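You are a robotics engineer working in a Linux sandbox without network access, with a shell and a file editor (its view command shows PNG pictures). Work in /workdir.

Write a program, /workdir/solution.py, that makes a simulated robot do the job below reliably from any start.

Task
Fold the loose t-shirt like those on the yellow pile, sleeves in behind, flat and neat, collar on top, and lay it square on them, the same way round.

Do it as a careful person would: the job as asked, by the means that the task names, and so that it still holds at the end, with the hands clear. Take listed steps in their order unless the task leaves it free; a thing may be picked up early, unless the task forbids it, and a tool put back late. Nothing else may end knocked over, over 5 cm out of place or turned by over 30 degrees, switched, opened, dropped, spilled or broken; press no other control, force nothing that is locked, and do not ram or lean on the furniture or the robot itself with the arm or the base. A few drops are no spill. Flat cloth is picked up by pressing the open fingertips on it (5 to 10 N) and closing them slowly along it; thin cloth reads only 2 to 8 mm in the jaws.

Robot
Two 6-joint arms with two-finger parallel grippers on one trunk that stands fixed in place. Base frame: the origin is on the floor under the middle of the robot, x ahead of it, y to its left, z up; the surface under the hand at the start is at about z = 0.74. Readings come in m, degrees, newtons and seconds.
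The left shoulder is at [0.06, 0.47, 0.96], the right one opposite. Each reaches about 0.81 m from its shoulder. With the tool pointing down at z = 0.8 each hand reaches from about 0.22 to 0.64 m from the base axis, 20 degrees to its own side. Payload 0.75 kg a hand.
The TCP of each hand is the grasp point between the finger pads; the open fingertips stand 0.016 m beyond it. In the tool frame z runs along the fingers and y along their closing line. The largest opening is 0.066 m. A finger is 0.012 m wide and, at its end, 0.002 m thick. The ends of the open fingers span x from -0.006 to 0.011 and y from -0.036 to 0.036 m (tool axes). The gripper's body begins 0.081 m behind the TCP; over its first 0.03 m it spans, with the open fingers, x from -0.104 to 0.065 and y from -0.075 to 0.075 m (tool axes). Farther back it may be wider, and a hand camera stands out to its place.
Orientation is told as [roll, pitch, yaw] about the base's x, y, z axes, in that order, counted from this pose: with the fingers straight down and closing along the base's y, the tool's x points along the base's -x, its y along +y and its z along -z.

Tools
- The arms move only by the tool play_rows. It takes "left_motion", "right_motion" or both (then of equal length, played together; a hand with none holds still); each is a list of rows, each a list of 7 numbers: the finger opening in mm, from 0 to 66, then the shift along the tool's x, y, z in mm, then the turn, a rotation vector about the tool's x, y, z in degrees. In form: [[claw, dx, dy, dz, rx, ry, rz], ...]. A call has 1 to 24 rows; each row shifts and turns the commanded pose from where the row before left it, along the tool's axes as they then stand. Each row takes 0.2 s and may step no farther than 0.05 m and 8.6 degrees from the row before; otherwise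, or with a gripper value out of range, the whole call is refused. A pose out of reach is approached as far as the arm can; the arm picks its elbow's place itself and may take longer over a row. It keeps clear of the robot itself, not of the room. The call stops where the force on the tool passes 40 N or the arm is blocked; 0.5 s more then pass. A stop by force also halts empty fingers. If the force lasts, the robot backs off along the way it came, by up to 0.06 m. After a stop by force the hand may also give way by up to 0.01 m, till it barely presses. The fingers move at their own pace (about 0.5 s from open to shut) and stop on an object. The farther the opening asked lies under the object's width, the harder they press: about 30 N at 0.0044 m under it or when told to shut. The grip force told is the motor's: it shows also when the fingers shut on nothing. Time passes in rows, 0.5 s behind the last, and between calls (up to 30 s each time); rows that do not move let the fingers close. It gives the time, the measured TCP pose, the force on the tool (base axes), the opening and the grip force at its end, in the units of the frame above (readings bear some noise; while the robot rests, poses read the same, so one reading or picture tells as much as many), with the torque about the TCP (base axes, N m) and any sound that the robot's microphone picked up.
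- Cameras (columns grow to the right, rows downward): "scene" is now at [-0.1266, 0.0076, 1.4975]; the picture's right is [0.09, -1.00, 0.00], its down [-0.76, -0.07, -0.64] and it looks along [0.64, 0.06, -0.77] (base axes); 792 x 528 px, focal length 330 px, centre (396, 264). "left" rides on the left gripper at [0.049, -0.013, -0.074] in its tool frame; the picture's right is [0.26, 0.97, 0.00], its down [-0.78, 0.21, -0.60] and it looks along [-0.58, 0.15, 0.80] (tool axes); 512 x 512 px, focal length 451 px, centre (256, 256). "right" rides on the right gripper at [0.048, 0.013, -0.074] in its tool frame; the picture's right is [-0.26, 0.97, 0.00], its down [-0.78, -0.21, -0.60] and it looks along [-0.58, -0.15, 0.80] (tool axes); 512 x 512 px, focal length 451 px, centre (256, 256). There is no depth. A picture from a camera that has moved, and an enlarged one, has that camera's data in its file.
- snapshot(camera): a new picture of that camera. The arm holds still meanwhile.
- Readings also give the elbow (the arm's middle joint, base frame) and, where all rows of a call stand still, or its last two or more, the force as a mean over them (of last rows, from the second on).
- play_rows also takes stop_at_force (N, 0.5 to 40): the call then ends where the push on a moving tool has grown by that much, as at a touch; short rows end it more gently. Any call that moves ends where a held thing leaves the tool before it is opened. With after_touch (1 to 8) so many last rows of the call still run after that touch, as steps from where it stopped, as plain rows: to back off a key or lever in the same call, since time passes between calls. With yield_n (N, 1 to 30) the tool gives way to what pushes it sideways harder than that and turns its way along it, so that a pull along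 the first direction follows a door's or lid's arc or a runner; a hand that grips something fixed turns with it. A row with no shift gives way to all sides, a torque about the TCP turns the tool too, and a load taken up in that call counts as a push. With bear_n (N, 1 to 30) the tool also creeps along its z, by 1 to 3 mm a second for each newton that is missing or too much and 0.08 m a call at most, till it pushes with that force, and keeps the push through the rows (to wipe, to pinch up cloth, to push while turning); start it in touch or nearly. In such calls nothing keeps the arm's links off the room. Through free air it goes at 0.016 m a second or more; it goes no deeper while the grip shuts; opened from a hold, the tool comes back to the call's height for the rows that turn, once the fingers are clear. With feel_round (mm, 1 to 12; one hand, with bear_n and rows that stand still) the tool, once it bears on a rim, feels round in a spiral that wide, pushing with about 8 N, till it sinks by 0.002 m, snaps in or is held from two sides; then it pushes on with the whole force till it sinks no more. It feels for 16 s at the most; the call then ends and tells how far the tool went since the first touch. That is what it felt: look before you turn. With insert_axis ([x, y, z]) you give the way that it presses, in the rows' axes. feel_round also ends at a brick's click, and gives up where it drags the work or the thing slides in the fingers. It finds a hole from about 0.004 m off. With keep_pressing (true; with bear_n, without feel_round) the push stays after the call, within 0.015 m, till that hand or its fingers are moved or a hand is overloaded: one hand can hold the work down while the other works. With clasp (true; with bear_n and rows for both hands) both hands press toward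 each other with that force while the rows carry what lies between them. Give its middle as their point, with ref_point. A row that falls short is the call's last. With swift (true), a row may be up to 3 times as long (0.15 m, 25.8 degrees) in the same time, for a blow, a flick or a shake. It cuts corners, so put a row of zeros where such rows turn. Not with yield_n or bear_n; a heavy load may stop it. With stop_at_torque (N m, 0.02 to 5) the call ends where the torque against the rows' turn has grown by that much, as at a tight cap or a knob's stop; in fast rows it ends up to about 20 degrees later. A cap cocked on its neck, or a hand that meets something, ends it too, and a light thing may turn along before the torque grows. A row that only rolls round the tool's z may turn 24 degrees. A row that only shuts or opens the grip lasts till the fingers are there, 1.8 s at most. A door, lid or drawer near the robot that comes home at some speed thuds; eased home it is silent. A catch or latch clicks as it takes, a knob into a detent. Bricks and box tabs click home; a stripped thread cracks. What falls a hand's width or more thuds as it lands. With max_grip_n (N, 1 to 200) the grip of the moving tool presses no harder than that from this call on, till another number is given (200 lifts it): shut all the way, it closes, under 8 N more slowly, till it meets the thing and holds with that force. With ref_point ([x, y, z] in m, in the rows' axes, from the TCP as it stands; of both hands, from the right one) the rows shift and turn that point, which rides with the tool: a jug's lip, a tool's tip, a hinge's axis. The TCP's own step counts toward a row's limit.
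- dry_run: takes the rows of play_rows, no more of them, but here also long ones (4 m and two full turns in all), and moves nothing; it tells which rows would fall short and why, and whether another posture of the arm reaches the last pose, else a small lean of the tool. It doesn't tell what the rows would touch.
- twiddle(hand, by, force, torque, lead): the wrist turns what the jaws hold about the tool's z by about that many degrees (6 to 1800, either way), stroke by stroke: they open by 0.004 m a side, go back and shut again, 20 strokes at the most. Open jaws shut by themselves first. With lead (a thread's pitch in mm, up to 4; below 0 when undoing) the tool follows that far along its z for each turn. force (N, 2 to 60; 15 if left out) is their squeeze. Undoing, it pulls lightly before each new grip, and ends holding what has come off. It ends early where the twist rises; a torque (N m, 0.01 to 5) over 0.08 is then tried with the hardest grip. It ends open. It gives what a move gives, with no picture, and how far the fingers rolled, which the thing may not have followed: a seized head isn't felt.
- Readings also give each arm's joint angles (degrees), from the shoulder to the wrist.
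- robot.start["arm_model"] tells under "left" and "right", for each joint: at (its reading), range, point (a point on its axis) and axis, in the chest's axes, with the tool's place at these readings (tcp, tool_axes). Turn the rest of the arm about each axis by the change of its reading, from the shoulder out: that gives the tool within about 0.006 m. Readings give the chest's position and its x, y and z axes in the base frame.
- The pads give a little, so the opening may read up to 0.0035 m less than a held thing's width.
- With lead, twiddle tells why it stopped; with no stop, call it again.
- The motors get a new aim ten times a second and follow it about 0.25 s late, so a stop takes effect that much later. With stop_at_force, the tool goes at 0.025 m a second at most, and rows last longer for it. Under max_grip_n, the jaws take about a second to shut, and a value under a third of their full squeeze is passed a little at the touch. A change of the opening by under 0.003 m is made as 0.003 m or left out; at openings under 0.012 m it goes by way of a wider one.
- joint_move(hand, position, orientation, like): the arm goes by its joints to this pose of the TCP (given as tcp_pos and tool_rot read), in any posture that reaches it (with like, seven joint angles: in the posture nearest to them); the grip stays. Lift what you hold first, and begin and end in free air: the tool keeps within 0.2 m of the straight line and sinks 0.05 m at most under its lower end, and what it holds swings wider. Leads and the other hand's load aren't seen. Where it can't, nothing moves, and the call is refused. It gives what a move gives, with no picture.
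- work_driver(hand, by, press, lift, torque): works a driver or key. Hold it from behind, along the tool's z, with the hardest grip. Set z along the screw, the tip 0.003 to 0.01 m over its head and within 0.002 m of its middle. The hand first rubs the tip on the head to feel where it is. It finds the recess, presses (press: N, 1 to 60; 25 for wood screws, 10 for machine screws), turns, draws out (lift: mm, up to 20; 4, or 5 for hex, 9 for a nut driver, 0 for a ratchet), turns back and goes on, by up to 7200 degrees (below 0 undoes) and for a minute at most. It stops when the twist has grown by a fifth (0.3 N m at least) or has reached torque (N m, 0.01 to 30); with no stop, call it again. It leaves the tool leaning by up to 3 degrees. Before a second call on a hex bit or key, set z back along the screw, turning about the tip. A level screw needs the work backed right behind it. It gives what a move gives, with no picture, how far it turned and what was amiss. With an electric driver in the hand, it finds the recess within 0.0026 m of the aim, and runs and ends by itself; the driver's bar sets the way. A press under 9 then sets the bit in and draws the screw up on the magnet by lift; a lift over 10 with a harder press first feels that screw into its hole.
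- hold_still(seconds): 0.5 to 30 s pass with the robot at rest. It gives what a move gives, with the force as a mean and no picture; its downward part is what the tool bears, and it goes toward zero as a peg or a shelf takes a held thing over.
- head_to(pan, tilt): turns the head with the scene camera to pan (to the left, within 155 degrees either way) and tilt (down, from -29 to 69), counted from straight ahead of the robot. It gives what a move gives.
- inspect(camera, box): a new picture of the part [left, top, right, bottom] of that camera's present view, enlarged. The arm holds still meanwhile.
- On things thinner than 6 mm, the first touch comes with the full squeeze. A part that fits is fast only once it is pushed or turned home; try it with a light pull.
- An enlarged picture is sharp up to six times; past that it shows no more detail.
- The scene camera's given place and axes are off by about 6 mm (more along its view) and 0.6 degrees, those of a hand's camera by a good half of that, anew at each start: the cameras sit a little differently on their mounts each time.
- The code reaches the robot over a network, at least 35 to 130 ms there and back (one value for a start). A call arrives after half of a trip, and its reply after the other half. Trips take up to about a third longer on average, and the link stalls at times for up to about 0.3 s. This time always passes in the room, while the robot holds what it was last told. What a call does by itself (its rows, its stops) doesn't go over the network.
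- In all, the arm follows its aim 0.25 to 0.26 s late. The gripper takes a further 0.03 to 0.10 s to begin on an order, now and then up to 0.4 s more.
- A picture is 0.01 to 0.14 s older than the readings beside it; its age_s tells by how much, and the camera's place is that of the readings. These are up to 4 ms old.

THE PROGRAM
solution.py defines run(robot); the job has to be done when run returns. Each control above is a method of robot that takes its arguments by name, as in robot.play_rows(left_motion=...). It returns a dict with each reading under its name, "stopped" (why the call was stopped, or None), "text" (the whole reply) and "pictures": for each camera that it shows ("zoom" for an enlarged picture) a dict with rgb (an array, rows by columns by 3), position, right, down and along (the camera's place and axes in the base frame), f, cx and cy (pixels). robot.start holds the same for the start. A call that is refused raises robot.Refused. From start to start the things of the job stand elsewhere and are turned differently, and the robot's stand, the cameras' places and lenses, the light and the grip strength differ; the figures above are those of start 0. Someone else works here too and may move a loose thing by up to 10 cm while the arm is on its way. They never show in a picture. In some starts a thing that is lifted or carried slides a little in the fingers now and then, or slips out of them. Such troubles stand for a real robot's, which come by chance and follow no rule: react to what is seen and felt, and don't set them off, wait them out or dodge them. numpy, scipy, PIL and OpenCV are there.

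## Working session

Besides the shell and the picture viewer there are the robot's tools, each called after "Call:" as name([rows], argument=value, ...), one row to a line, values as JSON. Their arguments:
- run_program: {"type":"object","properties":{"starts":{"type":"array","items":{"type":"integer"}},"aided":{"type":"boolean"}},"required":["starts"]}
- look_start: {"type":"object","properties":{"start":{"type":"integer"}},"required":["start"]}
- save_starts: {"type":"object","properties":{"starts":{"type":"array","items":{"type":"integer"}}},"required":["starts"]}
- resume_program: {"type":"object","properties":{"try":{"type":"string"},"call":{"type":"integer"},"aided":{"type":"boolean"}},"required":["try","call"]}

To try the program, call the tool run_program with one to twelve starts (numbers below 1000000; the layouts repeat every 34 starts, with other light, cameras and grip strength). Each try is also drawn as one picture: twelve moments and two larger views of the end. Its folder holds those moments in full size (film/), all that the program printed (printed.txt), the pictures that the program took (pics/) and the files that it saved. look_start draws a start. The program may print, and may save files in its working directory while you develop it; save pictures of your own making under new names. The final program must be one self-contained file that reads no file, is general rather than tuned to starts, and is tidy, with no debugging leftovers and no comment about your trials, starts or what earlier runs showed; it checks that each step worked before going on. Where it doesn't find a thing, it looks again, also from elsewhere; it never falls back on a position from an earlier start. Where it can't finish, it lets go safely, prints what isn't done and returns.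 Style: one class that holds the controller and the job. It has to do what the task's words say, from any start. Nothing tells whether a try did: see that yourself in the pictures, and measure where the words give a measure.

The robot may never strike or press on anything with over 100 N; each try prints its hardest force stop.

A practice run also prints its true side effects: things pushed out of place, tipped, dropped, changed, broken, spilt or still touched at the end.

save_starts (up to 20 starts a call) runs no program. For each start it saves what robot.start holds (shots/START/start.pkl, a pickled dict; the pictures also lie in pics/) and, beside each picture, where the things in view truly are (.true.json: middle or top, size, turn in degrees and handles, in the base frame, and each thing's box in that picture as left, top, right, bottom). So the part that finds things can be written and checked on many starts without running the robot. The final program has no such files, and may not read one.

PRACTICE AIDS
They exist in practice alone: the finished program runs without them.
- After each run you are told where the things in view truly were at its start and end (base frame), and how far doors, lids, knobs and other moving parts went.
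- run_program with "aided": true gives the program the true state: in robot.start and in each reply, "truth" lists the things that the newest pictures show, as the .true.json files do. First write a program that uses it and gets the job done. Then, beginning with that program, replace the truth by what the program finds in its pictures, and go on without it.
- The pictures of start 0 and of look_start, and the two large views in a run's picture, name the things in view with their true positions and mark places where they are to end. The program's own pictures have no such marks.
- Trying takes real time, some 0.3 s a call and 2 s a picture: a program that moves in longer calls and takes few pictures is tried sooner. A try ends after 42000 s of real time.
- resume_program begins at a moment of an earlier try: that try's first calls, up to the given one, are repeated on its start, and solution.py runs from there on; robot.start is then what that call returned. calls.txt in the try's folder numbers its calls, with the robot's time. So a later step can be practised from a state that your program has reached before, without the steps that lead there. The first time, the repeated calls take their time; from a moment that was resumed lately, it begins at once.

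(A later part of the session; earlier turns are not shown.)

Call:
run_program(starts=[32,33,107,109,113,114,115,116,118,121,125,130])

```text
start 32: the program ran to its end; ended at 277 s after 150 calls; force stops 0; side effects: none; picture: runs/022_start32/film.png
truly, at the start (base frame, m): loose t-shirt middle [0.479, 0.049, 0.742], its own corners (two of the hem, then the upper outer ends) [[0.263, -0.138, 0.742], [0.234, 0.194, 0.742], [0.572, 0.31, 0.743], [0.616, -0.193, 0.743]], the middle of its top edge [0.681, 0.066, 0.742], 100% lying open; folded t-shirt middle [0.449, 0.446, 0.792], turned -87.0 degrees; folded t-shirt middle [0.456, 0.442, 0.771], turned -86.0 degrees; folded t-shirt middle [0.461, 0.447, 0.75], turned -88.0 degrees; watch strap box middle [0.328, -0.442, 0.748], turned -86.0 degrees; earphone box middle [0.428, -0.442, 0.748], turned -95.0 degrees
truly, at the end (base frame, m): loose t-shirt middle [0.442, 0.438, 0.814], its own corners (two of the hem, then the upper outer ends) [[0.538, 0.459, 0.811], [0.529, 0.421, 0.813], [0.461, 0.489, 0.815], [0.47, 0.382, 0.812]], the middle of its top edge [0.546, 0.442, 0.808], 25% lying open; folded t-shirt middle [0.453, 0.444, 0.792], turned -86.0 degrees; folded t-shirt middle [0.459, 0.442, 0.771], turned -85.0 degrees; watch strap box middle [0.328, -0.442, 0.748], turned -86.0 degrees; folded t-shirt middle [0.464, 0.444, 0.75], turned -85.0 degrees; earphone box middle [0.428, -0.442, 0.748], turned -95.0 degrees; kraft mailer left inner wall middle [0.343, -0.587, 0.741], turned to 0.0 degrees (shut 90.0, open 0.0)
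truly, parts that move: kraft mailer left inner wall turns from 90 (shut) to 0 (open) degrees: 0 at the start, 0 to 0 on the way, 0 at the end; kraft mailer left wall top turns from 90 (shut) to 0 (open) degrees: 0 at the start, 0 to 0 on the way, 0 at the end

start 33: the program ran to its end; ended at 277 s after 138 calls; force stops 1, the hardest at 40 N; side effects: none; picture: runs/022_start33/film.png
truly, at the start (base frame, m): loose t-shirt middle [0.479, 0.049, 0.742], its own corners (two of the hem, then the upper outer ends) [[0.263, -0.138, 0.742], [0.234, 0.194, 0.742], [0.572, 0.31, 0.743], [0.616, -0.193, 0.743]], the middle of its top edge [0.681, 0.066, 0.742], 100% lying open; folded t-shirt middle [0.462, 0.466, 0.792], turned -76.0 degrees; folded t-shirt middle [0.469, 0.463, 0.771], turned -75.0 degrees
truly, at the end (base frame, m): loose t-shirt middle [0.464, 0.464, 0.813], its own corners (two of the hem, then the upper outer ends) [[0.544, 0.517, 0.813], [0.571, 0.455, 0.813], [0.481, 0.509, 0.816], [0.517, 0.426, 0.812]], the middle of its top edge [0.566, 0.486, 0.81], 27% lying open; folded t-shirt middle [0.47, 0.46, 0.792], turned -73.0 degrees; watch strap box middle [0.328, -0.442, 0.748], turned -86.0 degrees; folded t-shirt middle [0.476, 0.456, 0.771], turned -72.0 degrees; earphone box middle [0.428, -0.442, 0.748], turned -95.0 degrees; folded t-shirt middle [0.478, 0.46, 0.75], turned -74.0 degrees; kraft mailer left inner wall middle [0.343, -0.587, 0.741], turned to 0.0 degrees (shut 90.0, open 0.0); kraft mailer left wall top middle [0.343, -0.618, 0.741], turned to 0.0 degrees (shut 90.0, open 0.0)
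truly, parts that move: kraft mailer left inner wall turns from 90 (shut) to 0 (open) degrees: 0 at the start, 0 to 0 on the way, 0 at the end; kraft mailer left wall top turns from 90 (shut) to 0 (open) degrees: 0 at the start, 0 to 0 on the way, 0 at the end

start 107: the program ran to its end; ended at 265 s after 152 calls; force stops 0; side effects: none; picture: runs/022_start107/film.png
truly, at the start (base frame, m): loose t-shirt middle [0.479, 0.049, 0.742], its own corners (two of the hem, then the upper outer ends) [[0.263, -0.138, 0.742], [0.234, 0.194, 0.742], [0.572, 0.31, 0.743], [0.616, -0.193, 0.743]], the middle of its top edge [0.681, 0.066, 0.742], 100% lying open; folded t-shirt middle [0.441, 0.445, 0.792], turned -90.0 degrees; folded t-shirt middle [0.448, 0.439, 0.771], turned -89.0 degrees; folded t-shirt middle [0.451, 0.443, 0.75], turned -91.0 degrees
truly, at the end (base frame, m): loose t-shirt middle [0.424, 0.442, 0.813], its own corners (two of the hem, then the upper outer ends) [[0.519, 0.451, 0.811], [0.513, 0.408, 0.811], [0.415, 0.462, 0.815], [0.466, 0.395, 0.812]], the middle of its top edge [0.529, 0.428, 0.81], 28% lying open; folded t-shirt middle [0.437, 0.45, 0.792], turned -94.0 degrees; folded t-shirt middle [0.44, 0.441, 0.771], turned -93.0 degrees; watch strap box middle [0.328, -0.442, 0.748], turned -86.0 degrees; folded t-shirt middle [0.445, 0.441, 0.75], turned -92.0 degrees; earphone box middle [0.428, -0.442, 0.748], turned -95.0 degrees; kraft mailer left inner wall middle [0.343, -0.587, 0.741], turned to 0.0 degrees (shut 90.0, open 0.0)
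truly, parts that move: kraft mailer left inner wall turns from 90 (shut) to 0 (open) degrees: 0 at the start, 0 to 0 on the way, 0 at the end; kraft mailer left wall top turns from 90 (shut) to 0 (open) degrees: 0 at the start, 0 to 0 on the way, 0 at the end; kraft mailer left outer wall turns from 90 (shut) to 0 (open) degrees: -0 at the start, -0 to -0 on the way, -0 at the end

start 109: the program ran to its end; ended at 271 s after 147 calls; force stops 0; side effects: none; picture: runs/022_start109/film.png
truly, at the start (base frame, m): loose t-shirt middle [0.479, 0.049, 0.742], its own corners (two of the hem, then the upper outer ends) [[0.263, -0.138, 0.742], [0.234, 0.194, 0.742], [0.572, 0.31, 0.743], [0.616, -0.193, 0.743]], the middle of its top edge [0.681, 0.066, 0.742], 100% lying open; folded t-shirt middle [0.507, 0.447, 0.792], turned -90.0 degrees; folded t-shirt middle [0.513, 0.441, 0.771], turned -89.0 degrees; folded t-shirt middle [0.516, 0.445, 0.75], turned -92.0 degrees; watch strap box middle [0.328, -0.442, 0.748], turned -86.0 degrees
truly, at the end (base frame, m): loose t-shirt middle [0.507, 0.456, 0.814], its own corners (two of the hem, then the upper outer ends) [[0.597, 0.464, 0.816], [0.605, 0.419, 0.814], [0.519, 0.504, 0.815], [0.52, 0.403, 0.813]], the middle of its top edge [0.61, 0.442, 0.816], 26% lying open; watch strap box middle [0.328, -0.442, 0.748], turned -86.0 degrees; folded t-shirt middle [0.518, 0.448, 0.792], turned -94.0 degrees; earphone box middle [0.428, -0.442, 0.748], turned -95.0 degrees; folded t-shirt middle [0.521, 0.44, 0.771], turned -93.0 degrees; folded t-shirt middle [0.526, 0.443, 0.75], turned -94.0 degrees; kraft mailer left inner wall middle [0.343, -0.587, 0.741], turned to 0.0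 degrees (shut 90.0, open 0.0); kraft mailer left wall top middle [0.343, -0.618, 0.741], turned to 0.0 degrees (shut 90.0, open 0.0)
truly, parts that move: kraft mailer left inner wall turns from 90 (shut) to 0 (open) degrees: 0 at the start, 0 to 0 on the way, 0 at the end; kraft mailer left wall top turns from 90 (shut) to 0 (open) degrees: 0 at the start, 0 to 0 on the way, 0 at the end

start 113: the program ran to its end; ended at 315 s after 168 calls; force stops 0; side effects: none; picture: runs/022_start113/film.png
truly, at the start (base frame, m): loose t-shirt middle [0.479, 0.049, 0.742], its own corners (two of the hem, then the upper outer ends) [[0.263, -0.138, 0.742], [0.234, 0.194, 0.742], [0.572, 0.31, 0.743], [0.616, -0.193, 0.743]], the middle of its top edge [0.681, 0.066, 0.742], 100% lying open; watch strap box middle [0.328, -0.442, 0.748], turned -86.0 degrees; earphone box middle [0.428, -0.442, 0.748], turned -95.0 degrees
truly, at the end (base frame, m): loose t-shirt middle [0.462, 0.508, 0.814], its own corners (two of the hem, then the upper outer ends) [[0.562, 0.531, 0.812], [0.54, 0.478, 0.814], [0.476, 0.549, 0.816], [0.502, 0.456, 0.817]], the middle of its top edge [0.557, 0.505, 0.809], 26% lying open; folded t-shirt middle [0.479, 0.504, 0.792], turned -87.0 degrees; watch strap box middle [0.328, -0.442, 0.748], turned -86.0 degrees; folded t-shirt middle [0.485, 0.502, 0.771], turned -86.0 degrees; earphone box middle [0.428, -0.442, 0.748], turned -95.0 degrees; folded t-shirt middle [0.489, 0.506, 0.75], turned -87.0 degrees; kraft mailer left inner wall middle [0.343, -0.587, 0.741], turned to 0.0 degrees (shut 90.0, open 0.0); kraft mailer left wall top middle [0.343, -0.618, 0.741], turned to 0.0 degrees (shut 90.0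, open 0.0)
truly, parts that move: kraft mailer left inner wall turns from 90 (shut) to 0 (open) degrees: 0 at the start, 0 to 0 on the way, 0 at the end; kraft mailer left wall top turns from 90 (shut) to 0 (open) degrees: 0 at the start, 0 to 0 on the way, 0 at the end; kraft mailer left outer wall turns from 90 (shut) to 0 (open) degrees: -0 at the start, -0 to -0 on the way, -0 at the end

start 114: the program ran to its end; ended at 282 s after 155 calls; force stops 0; side effects: none; picture: runs/022_start114/film.png
truly, at the start (base frame, m): loose t-shirt middle [0.479, 0.049, 0.742], its own corners (two of the hem, then the upper outer ends) [[0.263, -0.137, 0.742], [0.234, 0.194, 0.742], [0.572, 0.31, 0.743], [0.616, -0.193, 0.743]], the middle of its top edge [0.681, 0.066, 0.742], 100% lying open; folded t-shirt middle [0.494, 0.508, 0.792], turned -89.0 degrees; folded t-shirt middle [0.501, 0.503, 0.771], turned -87.0 degrees; folded t-shirt middle [0.504, 0.507, 0.75], turned -90.0 degrees
truly, at the end (base frame, m): loose t-shirt middle [0.482, 0.505, 0.814], its own corners (two of the hem, then the upper outer ends) [[0.573, 0.518, 0.811], [0.565, 0.454, 0.817], [0.503, 0.553, 0.815], [0.506, 0.449, 0.821]], the middle of its top edge [0.588, 0.503, 0.81], 26% lying open; watch strap box middle [0.328, -0.442, 0.748], turned -86.0 degrees; folded t-shirt middle [0.494, 0.503, 0.792], turned -91.0 degrees; folded t-shirt middle [0.498, 0.496, 0.771], turned -90.0 degrees; earphone box middle [0.428, -0.442, 0.748], turned -95.0 degrees; folded t-shirt middle [0.503, 0.496, 0.75], turned -92.0 degrees; kraft mailer left inner wall middle [0.343, -0.587, 0.741], turned to 0.0 degrees (shut 90.0, open 0.0); kraft mailer left wall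 top middle [0.343, -0.618, 0.741], turned to 0.0 degrees (shut 90.0, open 0.0)
truly, parts that move: kraft mailer left inner wall turns from 90 (shut) to 0 (open) degrees: 0 at the start, 0 to 0 on the way, 0 at the end; kraft mailer left wall top turns from 90 (shut) to 0 (open) degrees: 0 at the start, 0 to 0 on the way, 0 at the end; kraft mailer left outer wall turns from 90 (shut) to 0 (open) degrees: -0 at the start, -0 to -0 on the way, -0 at the end

start 115: the program ran to its end; ended at 278 s after 151 calls; force stops 0; side effects: none; picture: runs/022_start115/film.png
truly, at the start (base frame, m): loose t-shirt middle [0.479, 0.049, 0.742], its own corners (two of the hem, then the upper outer ends) [[0.263, -0.138, 0.742], [0.234, 0.194, 0.742], [0.572, 0.31, 0.743], [0.616, -0.193, 0.743]], the middle of its top edge [0.681, 0.066, 0.742], 100% lying open; folded t-shirt middle [0.435, 0.473, 0.792], turned -89.0 degrees; folded t-shirt middle [0.441, 0.468, 0.771], turned -88.0 degrees; folded t-shirt middle [0.444, 0.472, 0.75], turned -91.0 degrees; watch strap box middle [0.328, -0.442, 0.748], turned -86.0 degrees; earphone box middle [0.428, -0.442, 0.748], turned -95.0 degrees
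truly, at the end (base frame, m): loose t-shirt middle [0.426, 0.476, 0.813], its own corners (two of the hem, then the upper outer ends) [[0.527, 0.512, 0.817], [0.529, 0.407, 0.814], [0.435, 0.499, 0.813], [0.445, 0.424, 0.812]], the middle of its top edge [0.53, 0.47, 0.81], 27% lying open; folded t-shirt middle [0.436, 0.473, 0.792], turned -86.0 degrees; folded t-shirt middle [0.442, 0.471, 0.771], turned -85.0 degrees; watch strap box middle [0.328, -0.442, 0.748], turned -86.0 degrees; folded t-shirt middle [0.446, 0.474, 0.75], turned -86.0 degrees; earphone box middle [0.428, -0.442, 0.748], turned -95.0 degrees; kraft mailer left inner wall middle [0.343, -0.587, 0.741], turned to 0.0 degrees (shut 90.0, open 0.0); kraft mailer left wall top middle [0.343, -0.618, 0.741], turned to 0.0 degrees (shut 90.0, open 0.0)
truly, parts that move: kraft mailer left inner wall turns from 90 (shut) to 0 (open) degrees: 0 at the start, 0 to 0 on the way, 0 at the end; kraft mailer left wall top turns from 90 (shut) to 0 (open) degrees: 0 at the start, 0 to 0 on the way, 0 at the end

start 116: the program ran to its end; ended at 274 s after 151 calls; force stops 0; side effects: none; picture: runs/022_start116/film.png
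truly, at the start (base frame, m): loose t-shirt middle [0.479, 0.049, 0.742], its own corners (two of the hem, then the upper outer ends) [[0.263, -0.138, 0.742], [0.234, 0.194, 0.742], [0.572, 0.31, 0.743], [0.616, -0.193, 0.743]], the middle of its top edge [0.681, 0.066, 0.742], 100% lying open; folded t-shirt middle [0.424, 0.467, 0.792], turned -88.0 degrees; folded t-shirt middle [0.43, 0.462, 0.771], turned -87.0 degrees
truly, at the end (base frame, m): loose t-shirt middle [0.419, 0.469, 0.814], its own corners (two of the hem, then the upper outer ends) [[0.509, 0.507, 0.814], [0.509, 0.467, 0.817], [0.468, 0.455, 0.817], [0.458, 0.428, 0.812]], the middle of its top edge [0.518, 0.49, 0.81], 25% lying open; folded t-shirt middle [0.431, 0.474, 0.792], turned -83.0 degrees; folded t-shirt middle [0.437, 0.474, 0.771], turned -82.0 degrees; watch strap box middle [0.328, -0.442, 0.748], turned -86.0 degrees; folded t-shirt middle [0.442, 0.47, 0.75], turned -84.0 degrees; earphone box middle [0.428, -0.442, 0.748], turned -95.0 degrees; kraft mailer left inner wall middle [0.343, -0.587, 0.741], turned to 0.0 degrees (shut 90.0, open 0.0)
truly, parts that move: kraft mailer left inner wall turns from 90 (shut) to 0 (open) degrees: 0 at the start, 0 to 0 on the way, 0 at the end; kraft mailer left wall top turns from 90 (shut) to 0 (open) degrees: 0 at the start, 0 to 0 on the way, 0 at the end; kraft mailer left outer wall turns from 90 (shut) to 0 (open) degrees: -0 at the start, -0 to -0 on the way, -0 at the end

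start 118: the program ran to its end; ended at 261 s after 145 calls; force stops 0; side effects: none; picture: runs/022_start118/film.png
truly, at the start (base frame, m): loose t-shirt middle [0.479, 0.049, 0.742], its own corners (two of the hem, then the upper outer ends) [[0.263, -0.138, 0.742], [0.234, 0.194, 0.742], [0.572, 0.31, 0.743], [0.616, -0.193, 0.743]], the middle of its top edge [0.681, 0.066, 0.742], 100% lying open; folded t-shirt middle [0.48, 0.451, 0.792], turned -77.0 degrees; folded t-shirt middle [0.487, 0.449, 0.771], turned -76.0 degrees; folded t-shirt middle [0.491, 0.457, 0.75], turned -78.0 degrees; watch strap box middle [0.328, -0.442, 0.748], turned -86.0 degrees; earphone box middle [0.428, -0.442, 0.748], turned -95.0 degrees
truly, at the end (base frame, m): loose t-shirt middle [0.467, 0.453, 0.813], its own corners (two of the hem, then the upper outer ends) [[0.564, 0.51, 0.812], [0.574, 0.452, 0.814], [0.47, 0.466, 0.811], [0.475, 0.418, 0.81]], the middle of its top edge [0.556, 0.477, 0.808], 28% lying open; folded t-shirt middle [0.472, 0.467, 0.792], turned -73.0 degrees; watch strap box middle [0.328, -0.442, 0.748], turned -86.0 degrees; folded t-shirt middle [0.478, 0.463, 0.771], turned -72.0 degrees; earphone box middle [0.428, -0.442, 0.748], turned -95.0 degrees; folded t-shirt middle [0.483, 0.461, 0.75], turned -76.0 degrees; kraft mailer left inner wall middle [0.343, -0.587, 0.741], turned to 0.0 degrees (shut 90.0, open 0.0); kraft mailer left wall top middle [0.343, -0.618, 0.741], turned to 0.0 degrees (shut 90.0, open 0.0)
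truly, parts that move: kraft mailer left inner wall turns from 90 (shut) to 0 (open) degrees: 0 at the start, 0 to 0 on the way, 0 at the end; kraft mailer left wall top turns from 90 (shut) to 0 (open) degrees: 0 at the start, 0 to 0 on the way, 0 at the end

start 121: the program ran to its end; ended at 271 s after 157 calls; force stops 0; side effects: none; picture: runs/022_start121/film.png
truly, at the start (base frame, m): loose t-shirt middle [0.479, 0.049, 0.742], its own corners (two of the hem, then the upper outer ends) [[0.263, -0.138, 0.742], [0.234, 0.194, 0.742], [0.572, 0.31, 0.743], [0.616, -0.193, 0.743]], the middle of its top edge [0.681, 0.066, 0.742], 100% lying open; folded t-shirt middle [0.501, 0.451, 0.792], turned -68.0 degrees; folded t-shirt middle [0.507, 0.443, 0.771], turned -67.0 degrees; folded t-shirt middle [0.51, 0.453, 0.75], turned -69.0 degrees
truly, at the end (base frame, m): loose t-shirt middle [0.475, 0.46, 0.812], its own corners (two of the hem, then the upper outer ends) [[0.495, 0.329, 0.742], [0.586, 0.46, 0.806], [0.507, 0.48, 0.803], [0.477, 0.547, 0.803]], the middle of its top edge [0.578, 0.53, 0.804], 29% lying open; watch strap box middle [0.328, -0.442, 0.748], turned -86.0 degrees; folded t-shirt middle [0.505, 0.48, 0.792], turned -73.0 degrees; earphone box middle [0.428, -0.442, 0.748], turned -95.0 degrees; folded t-shirt middle [0.51, 0.477, 0.771], turned -72.0 degrees; folded t-shirt middle [0.518, 0.471, 0.75], turned -81.0 degrees; kraft mailer left inner wall middle [0.343, -0.587, 0.741], turned to 0.0 degrees (shut 90.0, open 0.0); kraft mailer left wall top middle [0.343, -0.618, 0.741], turned to 0.0 degrees (shut 90.0, open 0.0)
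truly, parts that move: kraft mailer left inner wall turns from 90 (shut) to 0 (open) degrees: 0 at the start, 0 to 0 on the way, 0 at the end; kraft mailer left wall top turns from 90 (shut) to 0 (open) degrees: 0 at the start, 0 to 0 on the way, 0 at the end
Not done: the shirt is not folded and on its pile, as it has not come to lie square there.

start 125: the program ran to its end; ended at 257 s after 143 calls; force stops 0; side effects: none; picture: runs/022_start125/film.png
truly, at the start (base frame, m): loose t-shirt middle [0.479, 0.049, 0.742], its own corners (two of the hem, then the upper outer ends) [[0.263, -0.138, 0.742], [0.234, 0.194, 0.742], [0.572, 0.31, 0.743], [0.616, -0.193, 0.743]], the middle of its top edge [0.681, 0.066, 0.742], 100% lying open; folded t-shirt middle [0.514, 0.453, 0.792], turned -113.0 degrees; folded t-shirt middle [0.513, 0.446, 0.771], turned -111.0 degrees; folded t-shirt middle [0.52, 0.452, 0.75], turned -114.0 degrees; watch strap box middle [0.328, -0.442, 0.748], turned -86.0 degrees; earphone box middle [0.428, -0.442, 0.748], turned -95.0 degrees
truly, at the end (base frame, m): loose t-shirt middle [0.506, 0.458, 0.813], its own corners (two of the hem, then the upper outer ends) [[0.601, 0.436, 0.812], [0.565, 0.366, 0.817], [0.537, 0.486, 0.815], [0.507, 0.416, 0.808]], the middle of its top edge [0.598, 0.411, 0.811], 26% lying open; watch strap box middle [0.328, -0.442, 0.748], turned -86.0 degrees; earphone box middle [0.428, -0.442, 0.748], turned -95.0 degrees; folded t-shirt middle [0.518, 0.451, 0.792], turned -112.0 degrees; folded t-shirt middle [0.517, 0.445, 0.771], turned -111.0 degrees; folded t-shirt middle [0.522, 0.448, 0.75], turned -113.0 degrees; kraft mailer left inner wall middle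 [0.343, -0.587, 0.741], turned to 0.0 degrees (shut 90.0, open 0.0); kraft mailer left wall top middle [0.343, -0.618, 0.741], turned to 0.0 degrees (shut 90.0, open 0.0)
truly, parts that move: kraft mailer left inner wall turns from 90 (shut) to 0 (open) degrees: 0 at the start, 0 to 0 on the way, 0 at the end; kraft mailer left wall top turns from 90 (shut) to 0 (open) degrees: 0 at the start, 0 to 0 on the way, 0 at the end

start 130: the program ran to its end; ended at 272 s after 136 calls; force stops 0; side effects: none; picture: runs/022_start130/film.png
truly, at the start (base frame, m): loose t-shirt middle [0.479, 0.049, 0.742], its own corners (two of the hem, then the upper outer ends) [[0.263, -0.138, 0.742], [0.234, 0.194, 0.742], [0.572, 0.31, 0.743], [0.616, -0.193, 0.743]], the middle of its top edge [0.681, 0.066, 0.742], 100% lying open; folded t-shirt middle [0.379, 0.423, 0.792], turned -99.0 degrees; folded t-shirt middle [0.381, 0.409, 0.771], turned -98.0 degrees; folded t-shirt middle [0.387, 0.414, 0.75], turned -101.0 degrees; watch strap box middle [0.328, -0.442, 0.748], turned -86.0 degrees
truly, at the end (base frame, m): loose t-shirt middle [0.372, 0.432, 0.813], its own corners (two of the hem, then the upper outer ends) [[0.47, 0.448, 0.813], [0.465, 0.381, 0.811], [0.391, 0.472, 0.815], [0.4, 0.377, 0.812]], the middle of its top edge [0.471, 0.425, 0.809], 26% lying open; folded t-shirt middle [0.387, 0.435, 0.792], turned -92.0 degrees; folded t-shirt middle [0.391, 0.429, 0.771], turned -91.0 degrees; watch strap box middle [0.328, -0.442, 0.748], turned -86.0 degrees; folded t-shirt middle [0.394, 0.433, 0.75], turned -91.0 degrees; earphone box middle [0.428, -0.442, 0.748], turned -95.0 degrees; kraft mailer left inner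 wall middle [0.343, -0.587, 0.741], turned to 0.0 degrees (shut 90.0, open 0.0); kraft mailer left wall top middle [0.343, -0.618, 0.741], turned to 0.0 degrees (shut 90.0, open 0.0)
truly, parts that move: kraft mailer left inner wall turns from 90 (shut) to 0 (open) degrees: 0 at the start, 0 to 0 on the way, 0 at the end; kraft mailer left wall top turns from 90 (shut) to 0 (open) degrees: 0 at the start, 0 to 0 on the way, 0 at the end
```

```bash
cd /workdir; ls; ls runs | tail -30; cat dev/u1.py; cat dev/u2.py; cat dev/u3.py
```

```text
dev
pics
runs
shots
solution.py
start0
view
020_start26
020_start27
020_start28
020_start29
020_start30
020_start31
021_start4
021_start51
021_start52
021_start68
021_start69
021_start70
021_start71
021_start74
021_start76
021_start77
021_start78
021_start83
022_start107
022_start109
022_start113
022_start114
022_start115
022_start116
022_start118
022_start121
022_start125
022_start130
022_start32
022_start33
import sys, glob, json, numpy as np, cv2
from show import sheet, bright
g={}; exec(compile(open('/workdir/solution.py').read(),'solution','exec'),g)
def load(f):
    j=json.load(open(f[:-4]+'.json')); p={k:(np.array(v) if isinstance(v,list) else v) for k,v in j.items()}
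    p['rgb']=cv2.imread(f)[...,::-1].copy(); return p
def zooms(run,s): return sorted(glob.glob(f'/workdir/runs/{run}_start{s}/pics/*_zoom.png'))
def top(p,frame,z,r=0.15,cell=0.00075):
    u,v=np.meshgrid(np.arange(r,-r,-cell),np.arange(r,-r,-cell),indexing='ij')
    P=np.stack([u,v],-1)@g['spin'](frame[2]).T+frame[:2]
    uv=g['project'](p,np.dstack([P,np.full_like(u,z)])).astype(np.float32)
    return cv2.remap(p['rgb'],uv[...,0],uv[...,1],cv2.INTER_CUBIC)
from u1 import *
# true end poses of the pile's top shirt; loose: middle, hem corners, neck
T={20:((.4,.454,0),(.383,.456),(.481,.465),(.474,.41),(.486,.449),(.393,.45,-2)),
21:((.507,.445,5),(.492,.444),(.583,.489),(.592,.374),(.601,.45),(.506,.443,4)),
22:((.444,.441,18),(.427,.444),(.52,.493),(.526,.446),(.521,.463),(.436,.439,16)),
23:((.515,.453,-24),(.498,.463),(.594,.45),(.565,.399),(.588,.42),(.514,.453,-23)),
24:((.515,.493,4),(.502,.5),(.595,.515),(.603,.483),(.603,.502),(.504,.484,7)),
25:((.465,.463,9),(.449,.464),(.541,.51),(.552,.441),(.543,.49),(.461,.465,10)),
26:((.394,.467,22),(.38,.466),(.464,.514),(.472,.492),(.476,.505),(.385,.461,17)),
27:((.393,.434,2),(.379,.428),(.475,.462),(.484,.399),(.477,.437),(.396,.419,2)),
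28:((.388,.418,-14),(.362,.419),(.461,.41),(.455,.367),(.457,.391),(.379,.423,-9)),
29:((.456,.456,-6),(.442,.453),(.539,.461),(.538,.4),(.549,.448),(.451,.459,-10)),
30:((.441,.452,28),(.424,.451),(.501,.521),(.522,.468),(.52,.48),(.432,.456,22)),
31:((.458,.457,-5),(.441,.458),(.538,.475),(.538,.401),(.545,.448),(.446,.46,-11))}
if __name__=='__main__':
  ims=[];names=[]
  for s,t in T.items():
    F=np.array(t[0],float); print(s,[(1000*g['local'](F,p)).round().astype(int).tolist() for p in t[1:5]],'pile moved',round(1000*np.hypot(*(F-t[5])[:2])),F[2]-t[5][2])
    im=bright(top(load(zooms('020',s)[-1]),F,0.817))
    cv2.rectangle(im,(200-126,200-153),(200+126,200+153),(255,255,255),1)
    ims.append(im); names.append(str(s))
  sheet(ims,names,4,400,'a.png')
from u2 import *
ims=[];names=[]
for s in map(int,sys.argv[1:]):
    t=T[s]; Z=zooms('020',s)
    for f,F,z in ((Z[0],t[5],0.800),(Z[-1],t[0],0.816)):
        im=bright(top(load(f),np.array(F,float),z,0.15,0.00075))
        for k in range(0,400,40):
            pass
        for mm in range(-140,141,20):
            p=int(round(200-mm/0.75))
            cv2.line(im,(0,p),(8,p),(255,255,255),1); cv2.putText(im,str(mm),(10,p+4),0,0.33,(255,255,255)); cv2.line(im,(196,p),(204,p),(0,0,255),1)
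            cv2.line(im,(p,0),(p,8),(255,255,255),1)
        ims.append(im); names.append(f'      {s}')
sheet(ims,names,4,400,'a.png')
```

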